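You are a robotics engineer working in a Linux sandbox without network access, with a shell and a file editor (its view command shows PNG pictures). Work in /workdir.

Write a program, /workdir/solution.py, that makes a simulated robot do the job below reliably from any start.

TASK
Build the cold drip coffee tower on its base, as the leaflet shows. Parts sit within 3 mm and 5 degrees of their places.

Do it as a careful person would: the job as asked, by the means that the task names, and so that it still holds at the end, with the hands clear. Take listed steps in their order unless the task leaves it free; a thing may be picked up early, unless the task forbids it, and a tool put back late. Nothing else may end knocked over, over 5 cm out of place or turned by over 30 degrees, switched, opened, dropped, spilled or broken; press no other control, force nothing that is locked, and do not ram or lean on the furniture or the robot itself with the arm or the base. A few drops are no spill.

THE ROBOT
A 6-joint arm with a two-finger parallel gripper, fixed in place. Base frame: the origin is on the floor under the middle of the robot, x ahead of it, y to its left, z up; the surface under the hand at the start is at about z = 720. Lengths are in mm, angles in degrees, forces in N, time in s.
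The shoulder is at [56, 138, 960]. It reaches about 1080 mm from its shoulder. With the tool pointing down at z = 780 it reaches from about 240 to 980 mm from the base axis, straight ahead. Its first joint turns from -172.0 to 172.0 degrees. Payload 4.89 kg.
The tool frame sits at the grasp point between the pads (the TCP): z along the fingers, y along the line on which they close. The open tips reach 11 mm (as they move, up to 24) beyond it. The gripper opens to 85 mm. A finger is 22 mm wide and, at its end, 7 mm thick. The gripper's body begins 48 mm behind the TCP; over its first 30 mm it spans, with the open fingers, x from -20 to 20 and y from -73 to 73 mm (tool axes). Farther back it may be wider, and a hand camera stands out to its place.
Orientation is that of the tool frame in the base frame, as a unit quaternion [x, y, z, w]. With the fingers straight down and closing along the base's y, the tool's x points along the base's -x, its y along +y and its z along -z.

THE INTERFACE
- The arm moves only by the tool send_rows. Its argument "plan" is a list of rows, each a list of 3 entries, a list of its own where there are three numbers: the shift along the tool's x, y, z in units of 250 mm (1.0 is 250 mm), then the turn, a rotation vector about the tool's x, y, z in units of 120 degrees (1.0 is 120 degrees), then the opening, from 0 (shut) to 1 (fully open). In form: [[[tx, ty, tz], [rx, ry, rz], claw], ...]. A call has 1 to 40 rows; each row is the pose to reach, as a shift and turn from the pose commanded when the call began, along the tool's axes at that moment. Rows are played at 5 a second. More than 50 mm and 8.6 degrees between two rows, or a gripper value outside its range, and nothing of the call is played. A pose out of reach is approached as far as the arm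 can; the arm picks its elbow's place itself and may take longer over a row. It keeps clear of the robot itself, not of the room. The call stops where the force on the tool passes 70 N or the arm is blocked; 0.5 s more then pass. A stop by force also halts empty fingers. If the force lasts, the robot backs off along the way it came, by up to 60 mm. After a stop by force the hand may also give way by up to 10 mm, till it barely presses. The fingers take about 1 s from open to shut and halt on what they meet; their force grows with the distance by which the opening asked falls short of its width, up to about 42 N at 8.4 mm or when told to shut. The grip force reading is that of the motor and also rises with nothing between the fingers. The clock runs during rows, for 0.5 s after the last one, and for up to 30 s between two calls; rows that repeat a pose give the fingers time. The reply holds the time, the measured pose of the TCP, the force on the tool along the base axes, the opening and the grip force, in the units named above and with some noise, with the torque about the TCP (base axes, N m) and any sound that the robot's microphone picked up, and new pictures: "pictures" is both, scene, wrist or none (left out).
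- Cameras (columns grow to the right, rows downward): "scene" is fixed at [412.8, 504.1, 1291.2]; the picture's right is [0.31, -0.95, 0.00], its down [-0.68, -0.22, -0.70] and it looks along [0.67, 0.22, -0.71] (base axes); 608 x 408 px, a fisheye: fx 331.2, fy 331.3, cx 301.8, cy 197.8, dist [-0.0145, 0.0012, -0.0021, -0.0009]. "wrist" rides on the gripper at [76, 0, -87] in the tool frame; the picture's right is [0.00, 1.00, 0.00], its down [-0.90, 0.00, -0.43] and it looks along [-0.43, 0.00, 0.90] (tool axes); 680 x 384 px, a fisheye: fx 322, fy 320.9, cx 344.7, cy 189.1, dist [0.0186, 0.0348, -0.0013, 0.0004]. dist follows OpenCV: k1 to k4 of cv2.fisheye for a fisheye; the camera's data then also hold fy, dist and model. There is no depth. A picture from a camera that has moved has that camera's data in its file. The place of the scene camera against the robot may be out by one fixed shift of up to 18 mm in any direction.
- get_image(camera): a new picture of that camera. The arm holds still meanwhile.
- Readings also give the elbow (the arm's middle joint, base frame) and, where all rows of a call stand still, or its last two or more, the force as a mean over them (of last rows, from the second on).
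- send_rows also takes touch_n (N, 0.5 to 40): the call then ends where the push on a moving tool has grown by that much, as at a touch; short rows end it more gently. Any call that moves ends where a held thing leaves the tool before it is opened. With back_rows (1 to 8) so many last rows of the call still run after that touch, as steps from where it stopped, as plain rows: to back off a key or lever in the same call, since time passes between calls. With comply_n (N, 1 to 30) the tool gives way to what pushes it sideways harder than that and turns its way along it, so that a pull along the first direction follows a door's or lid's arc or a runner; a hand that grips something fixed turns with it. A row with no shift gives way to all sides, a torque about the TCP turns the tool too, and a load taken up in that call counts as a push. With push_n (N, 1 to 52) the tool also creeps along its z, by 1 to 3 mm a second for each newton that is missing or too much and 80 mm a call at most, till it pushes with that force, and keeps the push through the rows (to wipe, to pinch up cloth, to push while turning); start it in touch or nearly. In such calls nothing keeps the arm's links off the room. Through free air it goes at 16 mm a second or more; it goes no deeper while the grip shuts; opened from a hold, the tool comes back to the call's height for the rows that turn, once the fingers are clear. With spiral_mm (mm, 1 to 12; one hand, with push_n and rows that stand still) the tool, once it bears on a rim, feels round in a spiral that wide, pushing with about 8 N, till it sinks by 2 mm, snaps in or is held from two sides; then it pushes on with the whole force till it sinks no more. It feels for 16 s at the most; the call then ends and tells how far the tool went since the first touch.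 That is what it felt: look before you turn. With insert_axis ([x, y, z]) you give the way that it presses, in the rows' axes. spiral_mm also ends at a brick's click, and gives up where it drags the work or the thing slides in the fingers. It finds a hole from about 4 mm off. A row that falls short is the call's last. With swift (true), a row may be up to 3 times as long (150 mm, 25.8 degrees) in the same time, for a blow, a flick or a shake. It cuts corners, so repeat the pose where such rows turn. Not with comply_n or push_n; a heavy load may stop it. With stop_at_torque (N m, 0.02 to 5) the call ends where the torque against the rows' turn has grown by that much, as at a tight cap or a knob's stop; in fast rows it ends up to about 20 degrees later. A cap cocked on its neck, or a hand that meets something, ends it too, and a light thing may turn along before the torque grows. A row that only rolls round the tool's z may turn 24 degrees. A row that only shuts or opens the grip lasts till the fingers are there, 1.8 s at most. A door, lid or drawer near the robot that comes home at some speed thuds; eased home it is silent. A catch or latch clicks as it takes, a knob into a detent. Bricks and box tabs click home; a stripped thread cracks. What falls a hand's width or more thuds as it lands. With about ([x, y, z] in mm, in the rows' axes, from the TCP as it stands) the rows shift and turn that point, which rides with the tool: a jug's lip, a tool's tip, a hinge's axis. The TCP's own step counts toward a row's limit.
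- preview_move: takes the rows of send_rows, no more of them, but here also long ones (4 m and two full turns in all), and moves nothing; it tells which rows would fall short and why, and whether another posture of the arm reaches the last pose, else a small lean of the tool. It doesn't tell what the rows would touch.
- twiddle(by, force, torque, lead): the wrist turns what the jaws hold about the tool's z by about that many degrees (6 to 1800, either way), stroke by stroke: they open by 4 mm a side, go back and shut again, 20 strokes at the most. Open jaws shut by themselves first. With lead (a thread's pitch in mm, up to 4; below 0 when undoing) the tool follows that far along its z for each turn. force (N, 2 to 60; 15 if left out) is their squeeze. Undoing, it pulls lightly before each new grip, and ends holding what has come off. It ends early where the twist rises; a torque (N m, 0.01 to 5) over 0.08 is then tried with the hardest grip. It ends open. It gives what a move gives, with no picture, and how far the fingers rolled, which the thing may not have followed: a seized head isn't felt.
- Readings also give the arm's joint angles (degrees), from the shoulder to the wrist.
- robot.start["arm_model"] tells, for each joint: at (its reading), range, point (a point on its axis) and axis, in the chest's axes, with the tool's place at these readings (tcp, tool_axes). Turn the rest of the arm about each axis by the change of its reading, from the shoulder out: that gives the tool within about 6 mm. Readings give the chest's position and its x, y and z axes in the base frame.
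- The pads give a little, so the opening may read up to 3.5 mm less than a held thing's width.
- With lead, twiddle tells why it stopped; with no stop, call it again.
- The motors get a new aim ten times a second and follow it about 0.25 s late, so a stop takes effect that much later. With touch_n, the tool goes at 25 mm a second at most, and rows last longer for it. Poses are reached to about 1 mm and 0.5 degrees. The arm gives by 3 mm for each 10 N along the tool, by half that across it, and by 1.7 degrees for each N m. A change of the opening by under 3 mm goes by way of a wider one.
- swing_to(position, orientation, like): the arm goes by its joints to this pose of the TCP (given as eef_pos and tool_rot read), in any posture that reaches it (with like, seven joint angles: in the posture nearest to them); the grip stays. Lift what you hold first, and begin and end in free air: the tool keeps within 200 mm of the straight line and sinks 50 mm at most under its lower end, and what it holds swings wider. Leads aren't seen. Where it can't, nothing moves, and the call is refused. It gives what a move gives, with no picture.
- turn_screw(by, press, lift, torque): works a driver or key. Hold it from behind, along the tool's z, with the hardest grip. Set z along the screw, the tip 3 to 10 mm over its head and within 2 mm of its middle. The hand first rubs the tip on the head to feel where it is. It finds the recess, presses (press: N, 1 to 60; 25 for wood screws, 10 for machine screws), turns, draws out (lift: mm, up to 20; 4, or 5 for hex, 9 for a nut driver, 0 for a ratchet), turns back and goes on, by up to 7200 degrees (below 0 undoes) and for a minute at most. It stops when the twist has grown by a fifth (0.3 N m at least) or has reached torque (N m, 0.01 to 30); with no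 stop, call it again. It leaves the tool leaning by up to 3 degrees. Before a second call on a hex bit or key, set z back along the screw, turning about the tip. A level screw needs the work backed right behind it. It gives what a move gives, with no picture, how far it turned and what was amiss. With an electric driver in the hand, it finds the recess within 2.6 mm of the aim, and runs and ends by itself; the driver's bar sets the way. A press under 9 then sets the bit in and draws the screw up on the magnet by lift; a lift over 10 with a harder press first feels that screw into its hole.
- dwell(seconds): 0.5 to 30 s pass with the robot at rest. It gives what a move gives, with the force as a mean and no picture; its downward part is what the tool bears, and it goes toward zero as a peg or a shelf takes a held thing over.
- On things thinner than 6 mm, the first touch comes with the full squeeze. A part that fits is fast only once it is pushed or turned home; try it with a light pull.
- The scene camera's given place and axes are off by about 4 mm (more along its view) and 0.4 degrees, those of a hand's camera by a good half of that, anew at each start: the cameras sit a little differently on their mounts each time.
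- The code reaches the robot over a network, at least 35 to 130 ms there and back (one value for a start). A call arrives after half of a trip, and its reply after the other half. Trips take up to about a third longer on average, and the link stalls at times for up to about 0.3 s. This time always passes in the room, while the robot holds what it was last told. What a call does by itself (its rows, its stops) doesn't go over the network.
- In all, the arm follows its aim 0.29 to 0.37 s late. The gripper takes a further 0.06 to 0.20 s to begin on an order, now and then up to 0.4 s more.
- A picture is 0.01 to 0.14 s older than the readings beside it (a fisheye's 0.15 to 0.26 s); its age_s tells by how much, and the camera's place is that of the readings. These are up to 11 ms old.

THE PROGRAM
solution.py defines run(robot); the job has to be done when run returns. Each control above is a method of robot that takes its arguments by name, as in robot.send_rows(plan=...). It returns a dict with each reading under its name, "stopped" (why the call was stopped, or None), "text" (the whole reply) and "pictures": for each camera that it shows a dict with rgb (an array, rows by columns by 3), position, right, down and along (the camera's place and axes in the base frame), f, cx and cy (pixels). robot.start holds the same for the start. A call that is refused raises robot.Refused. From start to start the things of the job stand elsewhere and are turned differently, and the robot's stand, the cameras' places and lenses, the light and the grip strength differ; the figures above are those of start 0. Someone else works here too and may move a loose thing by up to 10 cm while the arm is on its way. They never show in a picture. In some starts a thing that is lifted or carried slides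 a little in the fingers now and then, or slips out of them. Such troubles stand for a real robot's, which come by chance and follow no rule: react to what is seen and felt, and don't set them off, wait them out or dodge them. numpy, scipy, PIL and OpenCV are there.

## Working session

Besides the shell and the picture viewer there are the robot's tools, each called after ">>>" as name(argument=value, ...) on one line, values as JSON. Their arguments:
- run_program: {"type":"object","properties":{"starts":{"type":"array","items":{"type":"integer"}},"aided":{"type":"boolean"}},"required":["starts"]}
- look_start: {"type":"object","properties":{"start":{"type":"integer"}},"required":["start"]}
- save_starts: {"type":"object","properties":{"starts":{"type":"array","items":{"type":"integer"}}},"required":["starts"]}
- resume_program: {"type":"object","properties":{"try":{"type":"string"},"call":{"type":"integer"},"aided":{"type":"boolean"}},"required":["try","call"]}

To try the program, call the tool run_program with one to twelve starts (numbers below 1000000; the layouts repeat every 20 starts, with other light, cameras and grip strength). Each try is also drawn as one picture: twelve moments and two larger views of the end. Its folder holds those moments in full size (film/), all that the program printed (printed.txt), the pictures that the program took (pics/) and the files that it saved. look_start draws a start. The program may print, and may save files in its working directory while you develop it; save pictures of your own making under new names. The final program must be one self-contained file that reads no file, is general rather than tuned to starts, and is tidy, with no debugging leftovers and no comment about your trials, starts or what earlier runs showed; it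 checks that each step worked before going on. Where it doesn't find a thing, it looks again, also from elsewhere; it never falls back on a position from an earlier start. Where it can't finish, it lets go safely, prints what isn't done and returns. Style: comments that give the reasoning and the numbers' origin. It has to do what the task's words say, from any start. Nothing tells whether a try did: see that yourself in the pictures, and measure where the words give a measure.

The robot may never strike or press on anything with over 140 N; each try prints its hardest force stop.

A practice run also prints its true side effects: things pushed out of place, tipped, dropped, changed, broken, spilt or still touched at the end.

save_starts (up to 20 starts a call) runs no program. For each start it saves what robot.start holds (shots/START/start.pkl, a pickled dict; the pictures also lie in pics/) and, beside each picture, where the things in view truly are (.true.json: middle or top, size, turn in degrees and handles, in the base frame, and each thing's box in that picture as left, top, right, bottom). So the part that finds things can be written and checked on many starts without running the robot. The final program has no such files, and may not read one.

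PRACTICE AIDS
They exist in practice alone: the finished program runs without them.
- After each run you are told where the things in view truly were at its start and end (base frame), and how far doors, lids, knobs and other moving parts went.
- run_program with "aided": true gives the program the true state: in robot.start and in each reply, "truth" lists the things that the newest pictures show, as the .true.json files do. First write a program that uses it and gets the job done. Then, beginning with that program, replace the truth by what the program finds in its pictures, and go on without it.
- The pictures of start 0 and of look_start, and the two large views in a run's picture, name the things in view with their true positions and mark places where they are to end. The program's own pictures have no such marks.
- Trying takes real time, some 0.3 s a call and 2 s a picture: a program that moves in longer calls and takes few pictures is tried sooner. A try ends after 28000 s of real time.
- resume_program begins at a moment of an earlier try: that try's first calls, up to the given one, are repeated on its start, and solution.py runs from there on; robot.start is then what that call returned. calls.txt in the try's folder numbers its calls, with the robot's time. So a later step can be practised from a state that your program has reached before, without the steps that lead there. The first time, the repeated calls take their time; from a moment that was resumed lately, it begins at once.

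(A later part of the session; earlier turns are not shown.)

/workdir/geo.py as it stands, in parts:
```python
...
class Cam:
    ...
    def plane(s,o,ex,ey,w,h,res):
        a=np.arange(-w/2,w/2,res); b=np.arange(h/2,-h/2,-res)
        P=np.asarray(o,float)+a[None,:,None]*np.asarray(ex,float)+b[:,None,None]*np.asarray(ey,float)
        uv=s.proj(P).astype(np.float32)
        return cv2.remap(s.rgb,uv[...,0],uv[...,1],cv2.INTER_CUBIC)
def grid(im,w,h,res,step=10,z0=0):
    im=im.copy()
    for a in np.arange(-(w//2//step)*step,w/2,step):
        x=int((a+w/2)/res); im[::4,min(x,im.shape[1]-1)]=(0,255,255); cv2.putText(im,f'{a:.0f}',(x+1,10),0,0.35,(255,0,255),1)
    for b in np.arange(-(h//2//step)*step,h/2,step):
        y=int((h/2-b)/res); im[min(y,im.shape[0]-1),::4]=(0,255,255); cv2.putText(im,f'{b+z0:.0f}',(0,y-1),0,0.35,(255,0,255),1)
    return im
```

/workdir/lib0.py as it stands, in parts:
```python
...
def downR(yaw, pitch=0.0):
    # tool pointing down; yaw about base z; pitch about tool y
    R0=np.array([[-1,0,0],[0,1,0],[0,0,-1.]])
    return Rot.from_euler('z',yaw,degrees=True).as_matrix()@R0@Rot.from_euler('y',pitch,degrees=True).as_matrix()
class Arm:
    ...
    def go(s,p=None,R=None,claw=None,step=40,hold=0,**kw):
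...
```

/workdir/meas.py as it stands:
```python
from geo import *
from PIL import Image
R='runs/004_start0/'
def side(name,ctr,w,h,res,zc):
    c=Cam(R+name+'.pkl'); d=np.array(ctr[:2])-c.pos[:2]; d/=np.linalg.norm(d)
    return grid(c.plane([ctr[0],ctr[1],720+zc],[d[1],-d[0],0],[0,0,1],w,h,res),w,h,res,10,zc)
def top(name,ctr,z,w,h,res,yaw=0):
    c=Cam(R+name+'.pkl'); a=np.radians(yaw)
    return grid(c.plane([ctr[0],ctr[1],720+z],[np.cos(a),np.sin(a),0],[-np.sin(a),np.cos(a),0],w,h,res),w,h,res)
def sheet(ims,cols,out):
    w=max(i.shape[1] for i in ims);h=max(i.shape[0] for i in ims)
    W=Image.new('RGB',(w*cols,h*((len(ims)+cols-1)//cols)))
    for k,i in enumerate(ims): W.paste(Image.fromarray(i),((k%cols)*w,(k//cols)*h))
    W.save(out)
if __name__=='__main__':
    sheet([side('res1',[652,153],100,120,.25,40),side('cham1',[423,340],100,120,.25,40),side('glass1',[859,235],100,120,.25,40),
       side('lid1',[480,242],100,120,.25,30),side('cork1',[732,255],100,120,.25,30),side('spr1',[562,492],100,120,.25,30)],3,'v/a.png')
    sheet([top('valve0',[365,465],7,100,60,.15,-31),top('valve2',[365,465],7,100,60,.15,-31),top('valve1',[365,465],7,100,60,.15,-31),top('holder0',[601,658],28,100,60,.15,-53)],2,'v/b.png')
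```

>>> run_program(starts=[0])

```text
start 0: the program ran to its end; ended at 71 s after 50 calls; force stops 0; side effects: none; picture: runs/005_start0/film.png
truly, at the start (base frame, mm): tower base middle [628.0, 375.0, 737.0], turned -37.0 degrees; pale post middle [415.0, 553.0, 786.0], turned -53.0 degrees; pale post middle [488.0, 544.0, 786.0], turned -53.0 degrees; pale post middle [498.0, 617.0, 786.0], turned -53.0 degrees; pale post middle [571.0, 607.0, 786.0], turned -53.0 degrees; holed deck middle [678.0, 532.0, 737.0], turned -44.0 degrees; dark post middle [447.0, 512.0, 786.0], turned -53.0 degrees; dark post middle [457.0, 585.0, 786.0], turned -53.0 degrees; dark post middle [529.0, 575.0, 786.0], turned -53.0 degrees; dark post middle [539.0, 648.0, 786.0], turned -53.0 degrees; holed deck middle [790.0, 423.0, 737.0], turned -44.0 degrees; catch glass middle [859.0, 235.0, 753.0], turned -143.0 degrees; cork ring middle [732.0, 255.0, 727.0], turned -16.0 degrees; coffee chamber middle [423.0, 340.0, 758.0], turned 53.0 degrees; drip spreader middle [562.0, 492.0, 740.0], turned 39.0 degrees; water reservoir middle [652.0, 153.0, 757.0], turned 75.0 degrees
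truly, at the end (base frame, mm): tower base middle [628.0, 375.0, 737.0], turned -37.0 degrees; pale post middle [415.0, 553.0, 786.0], turned -53.0 degrees; pale post middle [488.0, 544.0, 786.0], turned -53.0 degrees; pale post middle [498.0, 617.0, 786.0], turned -53.0 degrees; pale post middle [571.0, 607.0, 786.0], turned -53.0 degrees; holed deck middle [678.0, 532.0, 737.0], turned -44.0 degrees; dark post middle [447.0, 512.0, 786.0], turned -53.0 degrees; dark post middle [457.0, 585.0, 786.0], turned -53.0 degrees; dark post middle [529.0, 575.0, 786.0], turned -53.0 degrees; dark post middle [539.0, 648.0, 786.0], turned -53.0 degrees; holed deck middle [790.0, 423.0, 737.0], turned -44.0 degrees; catch glass middle [859.0, 235.0, 753.0], turned -143.0 degrees; cork ring middle [732.0, 255.0, 727.0], turned -16.0 degrees; coffee chamber middle [423.0, 340.0, 758.0], turned 53.0 degrees; drip spreader middle [562.0, 492.0, 740.0], turned 39.0 degrees; water reservoir middle [652.0, 153.0, 757.0], turned 75.0 degrees
, 0.0, 135.5, 158.9, 90.1, -49.9]
elbow: [227.8, -10.3, 1351.1]
joints allow a turn about the tool's z of: [220.0, -120.0]
chest position: [0.1, -0.1, 959.9]
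chest axes: [[1.0, 0.0, 0.0001], [0.0, 1.0, 0.0], [-0.0001, 0.0, 1.0]]
stopped in row 5: the force on the tool changed by as much as was asked; the commanded pose now lies on the row's line, as far along as the tool got
25 25.0 [480.5, 99.7, 743.9] [0.8, -0.2, 1.5] 53.2 stopped in row 5: the force on the tool changed by as much as was asked; the commanded pose now lies on the row's line, as far along as the tool got
    [480.5, 99.7, 743.9] [0.0, 0.5, 0.4] [0.22, -0.09, 0.55]
stopped t: 60.8
eef_pos: [479.0, 100.8, 744.3]
tool_rot: [-0.384, 0.923, 0.002, -0.001]
contact_force: [-0.3, -0.3, 1.3]
torque: [-0.04, 0.01, 0.0]
width: 10.2
grip_force: 0.1
joint angles: [-4.7, 23.0, 0.0, 135.4, 158.1, 89.8, -49.9]
elbow: [224.8, -6.8, 1351.4]
joints allow a turn about the tool's z of: [220.0, -120.0]
chest position: [0.1, -0.1, 959.9]
chest axes: [[1.0, 0.0, 0.0], [0.0, 1.0, 0.0], [0.0, 0.0, 1.0]]
stopped in row 5: the force on the tool changed by as much as was asked; the commanded pose now lies on the row's line, as far along as the tool got
10 10.2 [479.0, 100.8, 744.3] [-0.3, -0.3, 1.3] 60.8 stopped in row 5: the force on the tool changed by as much as was asked; the commanded pose now lies on the row's line, as far along as the tool got
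    [479.1, 100.8, 744.3] [-0.2, 0.4, 0.6] [0.11, 0.06, 0.23]
stopped t: 68.4
eef_pos: [480.5, 100.2, 743.8]
tool_rot: [-0.384, 0.923, 0.002, 0.003]
contact_force: [-0.1, 0.1, 1.5]
torque: [-0.02, -0.01, -0.02]
width: 0.0
grip_force: 31.8
joint angles: [-4.9, 23.1, 0.0, 135.5, 158.8, 89.6, -50.1]
elbow: [226.7, -6.9, 1352.8]
joints allow a turn about the tool's z of: [220.0, -120.0]
chest position: [0.1, -0.1, 959.9]
chest axes: [[1.0, 0.0, 0.0], [0.0, 1.0, 0.0], [0.0, 0.0, 1.0]]
stopped in row 5: the force on the tool changed by as much as was asked; the commanded pose now lies on the row's line, as far along as the tool got
0 0.0 [480.5, 100.2, 743.8] [-0.1, 0.1, 1.5] 68.4 stopped in row 5: the force on the tool changed by as much as was asked; the commanded pose now lies on the row's line, as far along as the tool got
    [480.6, 100.2, 743.9] [0.9, 0.5, -0.2] [-0.05, 0.06, 0.12]
dict_keys(['stopped', 'text', 't', 'eef_pos', 'tool_rot', 'contact_force', 'mean force', 'torque', 'width', 'grip_force', 'joint angles', 'elbow', 'chest position', 'chest axes', 'pictures'])
```

```bash
cd /workdir; R=runs/005_start0; grep -v -E "^(torque|grip|joint|elbow|chest|tool_rot|width|t:)" $R/printed.txt | cut -c1-400 | head -60; python3 - <<'E'
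from meas import *
ims=[]
for w in (85,55,25,0):
    c=Cam(f'runs/005_start0/w{w}.pkl'); c.pos=c.tp+c.tR@np.array([76.2,1.6,-84.2]); c.R=c.tR@Rot.from_rotvec([-.37,-.3,.12],degrees=True).as_matrix()@c.tR.T@c.R
    c.rgb=(255*(c.rgb/255.)**.5).astype(np.uint8)
    ims.append(grid(c.plane(c.tp+c.tR@[11,0,-20],c.tR[:,1],c.tR[:,2],170,110,.25),170,110,.25,10,-20))
ims+=[Cam(f'runs/005_start0/cam{i}.pkl').rgb[::-1,::-1] for i in (0,1)]
sheet(ims,2,'v/a.png')
E
```

```text
{'stopped': None, 'text': 'every row is in reach', 'every row is in reach': '', 'pictures': {}}
stopped t: 22.0
eef_pos: [480.9, 100.7, 731.1]
contact_force: [-0.2, 0.3, 1.5]
stopped in row 9: the force on the tool changed by as much as was asked; the commanded pose now lies on the row's line, as far along as the tool got
85 85.1 [480.9, 100.7, 731.1] [-0.2, 0.3, 1.5] 22.0 stopped in row 9: the force on the tool changed by as much as was asked; the commanded pose now lies on the row's line, as far along as the tool got
    [480.9, 100.7, 731.2] [-0.2, 0.2, 1.0] [-0.04, 0.23, 0.9]
stopped t: 30.1
eef_pos: [480.2, 100.2, 736.2]
contact_force: [-0.4, -0.1, 2.0]
stopped in row 8: the force on the tool changed by as much as was asked; the commanded pose now lies on the row's line, as far along as the tool got
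70 70.6 [480.2, 100.2, 736.2] [-0.4, -0.1, 2.0] 30.1 stopped in row 8: the force on the tool changed by as much as was asked; the commanded pose now lies on the row's line, as far along as the tool got
    [480.2, 100.2, 736.2] [-0.8, -0.2, 1.5] [-0.02, 0.31, 0.8]
stopped t: 38.1
eef_pos: [480.4, 100.0, 739.9]
contact_force: [0.3, -0.3, -0.6]
stopped in row 7: the force on the tool changed by as much as was asked; the commanded pose now lies on the row's line, as far along as the tool got
55 55.4 [480.4, 100.0, 739.9] [0.3, -0.3, -0.6] 38.1 stopped in row 7: the force on the tool changed by as much as was asked; the commanded pose now lies on the row's line, as far along as the tool got
    [480.3, 100.0, 739.9] [-0.3, -0.6, 0.2] [0.25, 0.06, 0.64]
stopped t: 45.6
eef_pos: [479.1, 99.6, 742.6]
contact_force: [0.1, -0.3, 1.7]
stopped in row 5: the force on the tool changed by as much as was asked; the commanded pose now lies on the row's line, as far along as the tool got
40 40.6 [479.1, 99.6, 742.6] [0.1, -0.3, 1.7] 45.6 stopped in row 5: the force on the tool changed by as much as was asked; the commanded pose now lies on the row's line, as far along as the tool got
    [479.1, 99.6, 742.6] [-0.9, 0.0, 0.5] [-0.05, 0.51, 0.28]
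stopped t: 53.2
eef_pos: [480.5, 99.7, 743.9]
contact_force: [0.8, -0.2, 1.5]
stopped in row 5: the force on the tool changed by as much as was asked; the commanded pose now lies on the row's line, as far along as the tool got
25 25.0 [480.5, 99.7, 743.9] [0.8, -0.2, 1.5] 53.2 stopped in row 5: the force on the tool changed by as much as was asked; the commanded pose now lies on the row's line, as far along as the tool got
    [480.5, 99.7, 743.9] [0.0, 0.5, 0.4] [0.22, -0.09, 0.55]
stopped t: 60.8
eef_pos: [479.0, 100.8, 744.3]
contact_force: [-0.3, -0.3, 1.3]
stopped in row 5: the force on the tool changed by as much as was asked; the commanded pose now lies on the row's line, as far along as the tool got
10 10.2 [479.0, 100.8, 744.3] [-0.3, -0.3, 1.3] 60.8 stopped in row 5: the force on the tool changed by as much as was asked; the commanded pose now lies on the row's line, as far along as the tool got
    [479.1, 100.8, 744.3] [-0.2, 0.4, 0.6] [0.11, 0.06, 0.23]
stopped t: 68.4
eef_pos: [480.5, 100.2, 743.8]
contact_force: [-0.1, 0.1, 1.5]
stopped in row 5: the force on the tool changed by as much as was asked; the commanded pose now lies on the row's line, as far along as the tool got
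0 0.0 [480.5, 100.2, 743.8] [-0.1, 0.1, 1.5] 68.4 stopped in row 5: the force on the tool changed by as much as was asked; the commanded pose now lies on the row's line, as far along as the tool got
    [480.6, 100.2, 743.9] [0.9, 0.5, -0.2] [-0.05, 0.06, 0.12]
dict_keys(['stopped', 'text', 't', 'eef_pos', 'tool_rot', 'contact_force', 'mean force', 'torque', 'width', 'grip_force', 'joint angles', 'elbow', 'chest position', 'chest axes', 'pictures'])
```

View /workdir/v/a.png

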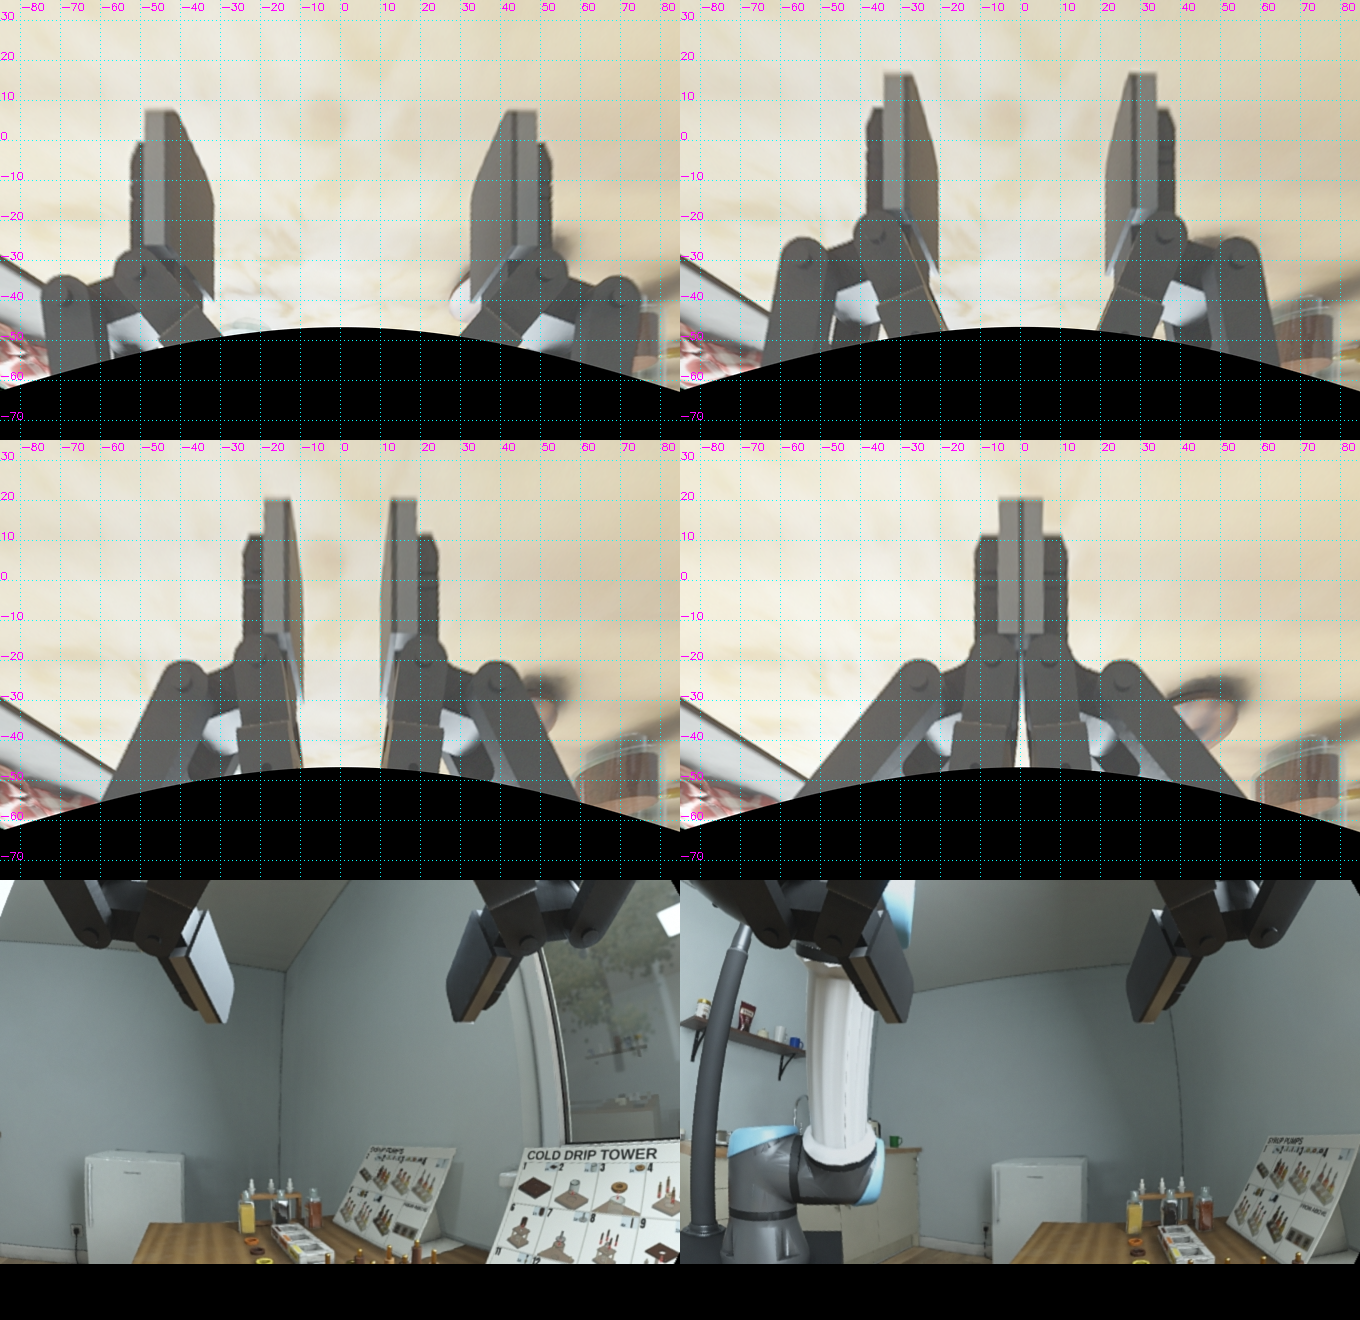

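```bash
cd /workdir; cat lib0.py > solution.py; cat >> solution.py <<'E'
def run(robot):
    a=Arm(robot); T={}
    def keep(r):
        for t in r.get('truth') or []: T[(t['name'],tuple(t['centre']))]=t
    keep(robot.start)
    st=[(380,0),(380,35),(380,70),(640,50),(640,27),(640,3)]
    if a.p[1]>300: st=[st[i] for i in (2,1,0,5,4,3)]
    for i,(rad,az) in enumerate(st):
        R=downR(az,12); c=np.array([60+rad*np.cos(np.radians(az)),rad*np.sin(np.radians(az)),1100])
        r=a.go(c-R@[76,0,-87.],R,hold=2,step=48,pictures='wrist'); keep(r); pickle.dump(r,open(f's{i}.pkl','wb'))
    D=np.array([t['centre'] for t in T.values() if t['name']=='holed deck']); M=D.mean(0)
    az=np.degrees(np.arctan2(M[1],M[0]-60)); e=np.array([np.cos(np.radians(az)),np.sin(np.radians(az)),0])
    for i,(dy,pitch,back,h) in enumerate([(-85,12,60,235),(0,-12,190,220),(0,5,100,230),(85,12,60,235)]):
        R=downR(az+dy,pitch); c=M-e*back+[0,0,h]
        if dy: c=c+R@[50,0,0]*[1,1,0]
        p=c-R@[76,0,-87.]
        r=a.go(p,R,hold=2,step=48,pictures='wrist'); pickle.dump(r,open(f'c{i}.pkl','wb'))
        if np.abs(r['eef_pos']-p).max()>4: print('short',i,np.round(r['eef_pos']-p))
    pickle.dump(list(T.values()),open('truth.pkl','wb'))
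    if robot.start['eef_pos'][0]>540 and robot.start['eef_pos'][1]>100:
        for p in ([520,300,950],[560,240,900],[560,240,930]):
            for k in range(4):
                r=a.go(p,downR(30),hold=0 if k else 1); print(np.round(np.array(r['eef_pos'])-p,1),np.round(Rot.from_matrix(downR(30).T@Rot.from_quat(r['tool_rot']).as_matrix()).as_rotvec(degrees=True),1))
E
```

```text
(no output)
```

>>> run_program(starts=[20,21,22,23,24,25], aided=true)

```text
start 20: the program ran to its end; ended at 26 s after 10 calls; force stops 0; side effects: none; picture: runs/006_start20/film.png
truly, at the start (base frame, mm): tower base middle [628.0, 375.0, 737.0], turned -37.0 degrees; pale post middle [415.0, 553.0, 786.0], turned -53.0 degrees; pale post middle [488.0, 544.0, 786.0], turned -53.0 degrees; pale post middle [498.0, 617.0, 786.0], turned -53.0 degrees; pale post middle [571.0, 607.0, 786.0], turned -53.0 degrees; holed deck middle [678.0, 532.0, 737.0], turned -44.0 degrees; dark post middle [447.0, 512.0, 786.0], turned -53.0 degrees; dark post middle [457.0, 585.0, 786.0], turned -53.0 degrees; dark post middle [529.0, 575.0, 786.0], turned -53.0 degrees; dark post middle [539.0, 648.0, 786.0], turned -53.0 degrees; holed deck middle [790.0, 423.0, 737.0], turned -44.0 degrees; catch glass middle [859.0, 235.0, 753.0], turned -143.0 degrees; cork ring middle [732.0, 255.0, 727.0], turned -16.0 degrees; coffee chamber middle [423.0, 340.0, 758.0], turned 53.0 degrees; drip spreader middle [562.0, 492.0, 740.0], turned 39.0 degrees; water reservoir middle [652.0, 153.0, 757.0], turned 75.0 degrees
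truly, at the end (base frame, mm): tower base middle [628.0, 375.0, 737.0], turned -37.0 degrees; pale post middle [415.0, 553.0, 786.0], turned -53.0 degrees; pale post middle [488.0, 544.0, 786.0], turned -53.0 degrees; pale post middle [498.0, 617.0, 786.0], turned -53.0 degrees; pale post middle [571.0, 607.0, 786.0], turned -53.0 degrees; holed deck middle [678.0, 532.0, 737.0], turned -44.0 degrees; dark post middle [447.0, 512.0, 786.0], turned -53.0 degrees; dark post middle [457.0, 585.0, 786.0], turned -53.0 degrees; dark post middle [529.0, 575.0, 786.0], turned -53.0 degrees; dark post middle [539.0, 648.0, 786.0], turned -53.0 degrees; holed deck middle [790.0, 423.0, 737.0], turned -44.0 degrees; catch glass middle [859.0, 235.0, 753.0], turned -143.0 degrees; cork ring middle [732.0, 255.0, 727.0], turned -16.0 degrees; coffee chamber middle [423.0, 340.0, 758.0], turned 53.0 degrees; drip spreader middle [562.0, 492.0, 740.0], turned 39.0 degrees; water reservoir middle [652.0, 153.0, 757.0], turned 75.0 degrees

start 21: the program ran to its end; ended at 29 s after 10 calls; force stops 0; side effects: none; picture: runs/006_start21/film.png
truly, at the start (base frame, mm): tower base middle [541.0, 278.0, 737.0], turned -42.0 degrees; pale post middle [275.0, 303.0, 786.0], turned -50.0 degrees; pale post middle [348.0, 296.0, 786.0], turned -50.0 degrees; pale post middle [355.0, 369.0, 786.0], turned -50.0 degrees; pale post middle [429.0, 362.0, 786.0], turned -50.0 degrees; holed deck middle [617.0, 416.0, 737.0], turned -45.0 degrees; dark post middle [308.0, 263.0, 786.0], turned -50.0 degrees; dark post middle [315.0, 336.0, 786.0], turned -50.0 degrees; dark post middle [388.0, 329.0, 786.0], turned -50.0 degrees; dark post middle [395.0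, 402.0, 786.0], turned -50.0 degrees; holed deck middle [727.0, 305.0, 737.0], turned -45.0 degrees; catch glass middle [552.0, 91.0, 753.0], turned 47.0 degrees; cork ring middle [658.0, 45.0, 727.0], turned 125.0 degrees; coffee chamber middle [489.0, 141.0, 758.0], turned 24.0 degrees; drip spreader middle [294.0, 412.0, 740.0], turned 144.0 degrees; water reservoir middle [623.0, 178.0, 757.0], turned 128.0 degrees
truly, at the end (base frame, mm): tower base middle [541.0, 278.0, 737.0], turned -42.0 degrees; pale post middle [275.0, 303.0, 786.0], turned -50.0 degrees; pale post middle [348.0, 296.0, 786.0], turned -50.0 degrees; pale post middle [355.0, 369.0, 786.0], turned -50.0 degrees; pale post middle [429.0, 362.0, 786.0], turned -50.0 degrees; holed deck middle [617.0, 416.0, 737.0], turned -45.0 degrees; dark post middle [308.0, 263.0, 786.0], turned -50.0 degrees; dark post middle [315.0, 336.0, 786.0], turned -50.0 degrees; dark post middle [388.0, 329.0, 786.0], turned -50.0 degrees; dark post middle [395.0, 402.0, 786.0], turned -50.0 degrees; holed deck middle [727.0, 305.0, 737.0], turned -45.0 degrees; catch glass middle [552.0, 91.0, 753.0], turned 47.0 degrees; cork ring middle [658.0, 45.0, 727.0], turned 125.0 degrees; coffee chamber middle [489.0, 141.0, 758.0], turned 24.0 degrees; drip spreader middle [294.0, 412.0, 740.0], turned 144.0 degrees; water reservoir middle [623.0, 178.0, 757.0], turned 128.0 degrees

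start 22: the program ran to its end; ended at 27 s after 10 calls; force stops 0; side effects: none; picture: runs/006_start22/film.png
truly, at the start (base frame, mm): tower base middle [532.0, 341.0, 737.0], turned -63.0 degrees; pale post middle [317.0, 450.0, 786.0], turned -46.0 degrees; pale post middle [390.0, 449.0, 786.0], turned -46.0 degrees; pale post middle [392.0, 523.0, 786.0], turned -46.0 degrees; pale post middle [465.0, 521.0, 786.0], turned -46.0 degrees; holed deck middle [617.0, 486.0, 737.0], turned -45.0 degrees; dark post middle [353.0, 413.0, 786.0], turned -46.0 degrees; dark post middle [354.0, 486.0, 786.0], turned -46.0 degrees; dark post middle [428.0, 485.0, 786.0], turned -46.0 degrees; dark post middle [429.0, 559.0, 786.0], turned -46.0 degrees; holed deck middle [727.0, 376.0, 737.0], turned -45.0 degrees; catch glass middle [392.0, 279.0, 753.0], turned -171.0 degrees; cork ring middle [469.0, 182.0, 727.0], turned -128.0 degrees; coffee chamber middle [296.0, 205.0, 758.0], turned -100.0 degrees; drip spreader middle [583.0, 202.0, 740.0], turned 136.0 degrees; water reservoir middle [768.0, 224.0, 757.0], turned 51.0 degrees
truly, at the end (base frame, mm): tower base middle [532.0, 341.0, 737.0], turned -63.0 degrees; pale post middle [317.0, 450.0, 786.0], turned -46.0 degrees; pale post middle [390.0, 449.0, 786.0], turned -46.0 degrees; pale post middle [392.0, 523.0, 786.0], turned -46.0 degrees; pale post middle [465.0, 521.0, 786.0], turned -46.0 degrees; holed deck middle [617.0, 486.0, 737.0], turned -45.0 degrees; dark post middle [353.0, 413.0, 786.0], turned -46.0 degrees; dark post middle [354.0, 486.0, 786.0], turned -46.0 degrees; dark post middle [428.0, 485.0, 786.0], turned -46.0 degrees; dark post middle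 [429.0, 559.0, 786.0], turned -46.0 degrees; holed deck middle [727.0, 376.0, 737.0], turned -45.0 degrees; catch glass middle [392.0, 279.0, 753.0], turned -171.0 degrees; cork ring middle [469.0, 182.0, 727.0], turned -128.0 degrees; coffee chamber middle [296.0, 205.0, 758.0], turned -100.0 degrees; drip spreader middle [583.0, 202.0, 740.0], turned 136.0 degrees; water reservoir middle [768.0, 224.0, 757.0], turned 51.0 degrees
short 0 [0. 3. 5.]

start 23: the program ran to its end; ended at 24 s after 10 calls; force stops 0; side effects: none; picture: runs/006_start23/film.png
truly, at the start (base frame, mm): tower base middle [645.0, 252.0, 737.0], turned -38.0 degrees; pale post middle [436.0, 331.0, 786.0], turned -45.0 degrees; pale post middle [509.0, 331.0, 786.0], turned -45.0 degrees; pale post middle [509.0, 404.0, 786.0], turned -45.0 degrees; pale post middle [583.0, 404.0, 786.0], turned -45.0 degrees; holed deck middle [723.0, 380.0, 737.0], turned -45.0 degrees; dark post middle [472.0, 294.0, 786.0], turned -45.0 degrees; dark post middle [472.0, 368.0, 786.0], turned -45.0 degrees; dark post middle [546.0, 368.0, 786.0], turned -45.0 degrees; dark post middle [546.0, 441.0, 786.0], turned -45.0 degrees; holed deck middle [833.0, 270.0, 737.0], turned -45.0 degrees; catch glass middle [711.0, -74.0, 753.0], turned -163.0 degrees; cork ring middle [791.0, 166.0, 727.0], turned 136.0 degrees; coffee chamber middle [549.0, 135.0, 758.0], turned 122.0 degrees; drip spreader middle [426.0, 409.0, 740.0], turned 133.0 degrees; water reservoir middle [687.0, 102.0, 757.0], turned 137.0 degrees
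truly, at the end (base frame, mm): tower base middle [645.0, 252.0, 737.0], turned -38.0 degrees; pale post middle [436.0, 331.0, 786.0], turned -45.0 degrees; pale post middle [509.0, 331.0, 786.0], turned -45.0 degrees; pale post middle [509.0, 404.0, 786.0], turned -45.0 degrees; pale post middle [583.0, 404.0, 786.0], turned -45.0 degrees; holed deck middle [723.0, 380.0, 737.0], turned -45.0 degrees; dark post middle [472.0, 294.0, 786.0], turned -45.0 degrees; dark post middle [472.0, 368.0, 786.0], turned -45.0 degrees; dark post middle [546.0, 368.0, 786.0], turned -45.0 degrees; dark post middle [546.0, 441.0, 786.0], turned -45.0 degrees; holed deck middle [833.0, 270.0, 737.0], turned -45.0 degrees; catch glass middle [711.0, -74.0, 753.0], turned -163.0 degrees; cork ring middle [791.0, 166.0, 727.0], turned 136.0 degrees; coffee chamber middle [549.0, 135.0, 758.0], turned 122.0 degrees; drip spreader middle [426.0, 409.0, 740.0], turned 133.0 degrees; water reservoir middle [687.0, 102.0, 757.0], turned 137.0 degrees

start 24: the program ran to its end; ended at 25 s after 10 calls; force stops 0; side effects: none; picture: runs/006_start24/film.png
truly, at the start (base frame, mm): tower base middle [558.0, 256.0, 737.0], turned -36.0 degrees; pale post middle [283.0, 430.0, 786.0], turned -42.0 degrees; pale post middle [356.0, 434.0, 786.0], turned -42.0 degrees; pale post middle [352.0, 508.0, 786.0], turned -42.0 degrees; pale post middle [425.0, 512.0, 786.0], turned -42.0 degrees; holed deck middle [571.0, 458.0, 737.0], turned -46.0 degrees; dark post middle [321.0, 395.0, 786.0], turned -42.0 degrees; dark post middle [317.0, 469.0, 786.0], turned -42.0 degrees; dark post middle [391.0, 473.0, 786.0], turned -42.0 degrees; dark post middle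 [387.0, 546.0, 786.0], turned -42.0 degrees; holed deck middle [679.0, 346.0, 737.0], turned -46.0 degrees; catch glass middle [421.0, 315.0, 753.0], turned -74.0 degrees; cork ring middle [663.0, 173.0, 727.0], turned -47.0 degrees; coffee chamber middle [587.0, 92.0, 758.0], turned -169.0 degrees; drip spreader middle [449.0, 420.0, 740.0], turned -42.0 degrees; water reservoir middle [772.0, 206.0, 757.0], turned 82.0 degrees
truly, at the end (base frame, mm): tower base middle [558.0, 256.0, 737.0], turned -36.0 degrees; pale post middle [283.0, 430.0, 786.0], turned -42.0 degrees; pale post middle [356.0, 434.0, 786.0], turned -42.0 degrees; pale post middle [352.0, 508.0, 786.0], turned -42.0 degrees; pale post middle [425.0, 512.0, 786.0], turned -42.0 degrees; holed deck middle [571.0, 458.0, 737.0], turned -46.0 degrees; dark post middle [321.0, 395.0, 786.0], turned -42.0 degrees; dark post middle [317.0, 469.0, 786.0], turned -42.0 degrees; dark post middle [391.0, 473.0, 786.0], turned -42.0 degrees; dark post middle [387.0, 546.0, 786.0], turned -42.0 degrees; holed deck middle [679.0, 346.0, 737.0], turned -46.0 degrees; catch glass middle [421.0, 315.0, 753.0], turned -74.0 degrees; cork ring middle [663.0, 173.0, 727.0], turned -47.0 degrees; coffee chamber middle [587.0, 92.0, 758.0], turned -169.0 degrees; drip spreader middle [449.0, 420.0, 740.0], turned -42.0 degrees; water reservoir middle [772.0, 206.0, 757.0], turned 82.0 degrees
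short 0 [3. 6. 3.]

start 25: the program ran to its end; ended at 27 s after 10 calls; force stops 0; side effects: none; picture: runs/006_start25/film.png
truly, at the start (base frame, mm): tower base middle [633.0, 156.0, 737.0], turned -39.0 degrees; pale post middle [400.0, 296.0, 786.0], turned -45.0 degrees; pale post middle [474.0, 296.0, 786.0], turned -45.0 degrees; pale post middle [474.0, 369.0, 786.0], turned -45.0 degrees; pale post middle [547.0, 369.0, 786.0], turned -45.0 degrees; holed deck middle [672.0, 348.0, 737.0], turned -51.0 degrees; dark post middle [437.0, 259.0, 786.0], turned -45.0 degrees; dark post middle [437.0, 332.0, 786.0], turned -45.0 degrees; dark post middle [511.0, 332.0, 786.0], turned -45.0 degrees; dark post middle [511.0, 406.0, 786.0], turned -45.0 degrees; holed deck middle [771.0, 227.0, 737.0], turned -51.0 degrees; catch glass middle [779.0, 43.0, 753.0], turned -97.0 degrees; cork ring middle [593.0, -19.0, 727.0], turned 114.0 degrees; coffee chamber middle [476.0, 193.0, 758.0], turned -42.0 degrees; drip spreader middle [499.0, 115.0, 740.0], turned 60.0 degrees; water reservoir middle [632.0, -112.0, 757.0], turned 113.0 degrees
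truly, at the end (base frame, mm): tower base middle [633.0, 156.0, 737.0], turned -39.0 degrees; pale post middle [400.0, 296.0, 786.0], turned -45.0 degrees; pale post middle [474.0, 296.0, 786.0], turned -45.0 degrees; pale post middle [474.0, 369.0, 786.0], turned -45.0 degrees; pale post middle [547.0, 369.0, 786.0], turned -45.0 degrees; holed deck middle [672.0, 348.0, 737.0], turned -51.0 degrees; dark post middle [437.0, 259.0, 786.0], turned -45.0 degrees; dark post middle [437.0, 332.0, 786.0], turned -45.0 degrees; dark post middle [511.0, 332.0, 786.0], turned -45.0 degrees; dark post middle [511.0, 406.0, 786.0], turned -45.0 degrees; holed deck middle [771.0, 227.0, 737.0], turned -51.0 degrees; catch glass middle [779.0, 43.0, 753.0], turned -97.0 degrees; cork ring middle [593.0, -19.0, 727.0], turned 114.0 degrees; coffee chamber middle [476.0, 193.0, 758.0], turned -42.0 degrees; drip spreader middle [499.0, 115.0, 740.0], turned 60.0 degrees; water reservoir middle [632.0, -112.0, 757.0], turned 113.0 degrees
```

```bash
cd /workdir; ls runs
```

```text
002_start0
003_start0
004_start0
005_start0
006_start20
006_start21
006_start22
006_start23
006_start24
006_start25
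```

```bash
cd /workdir; python3 - <<'E'
s=open('solution.py').read()
s=s[:s.index("    if robot.start['eef_pos'][0]>540")]
s=s.replace("print('short',i,np.round(r['eef_pos']-p))","pass").replace("r=a.go(p,R,hold=2,step=48,pictures='wrist'); pickle.dump(r,open(f'c{i}.pkl','wb'))","r=a.go(p,R,hold=3,step=48,pictures='wrist'); pickle.dump(r,open(f'c{i}.pkl','wb'))")
s+='''    f=open('motion.txt','w')
    for p in ([520,300,950],[560,240,900],[560,240,930]):
        for k in range(4):
            r=a.go(p,downR(30),hold=0 if k else 1); print(k,np.round(np.array(r['eef_pos'])-p,1),np.round(Rot.from_matrix(downR(30).T@Rot.from_quat(r['tool_rot']).as_matrix()).as_rotvec(degrees=True),1),file=f)
    p0=np.array(r['eef_pos'])
    for k in range(1,9):
        r=robot.send_rows(plan=[[[0,0,5/250],[0,0,0],1]]); print('z',np.round(np.array(r['eef_pos'])-p0+[0,0,5*k],1),file=f)
    f.close()
'''
open('solution.py','w').write(s)
E
```

```text
(no output)
```

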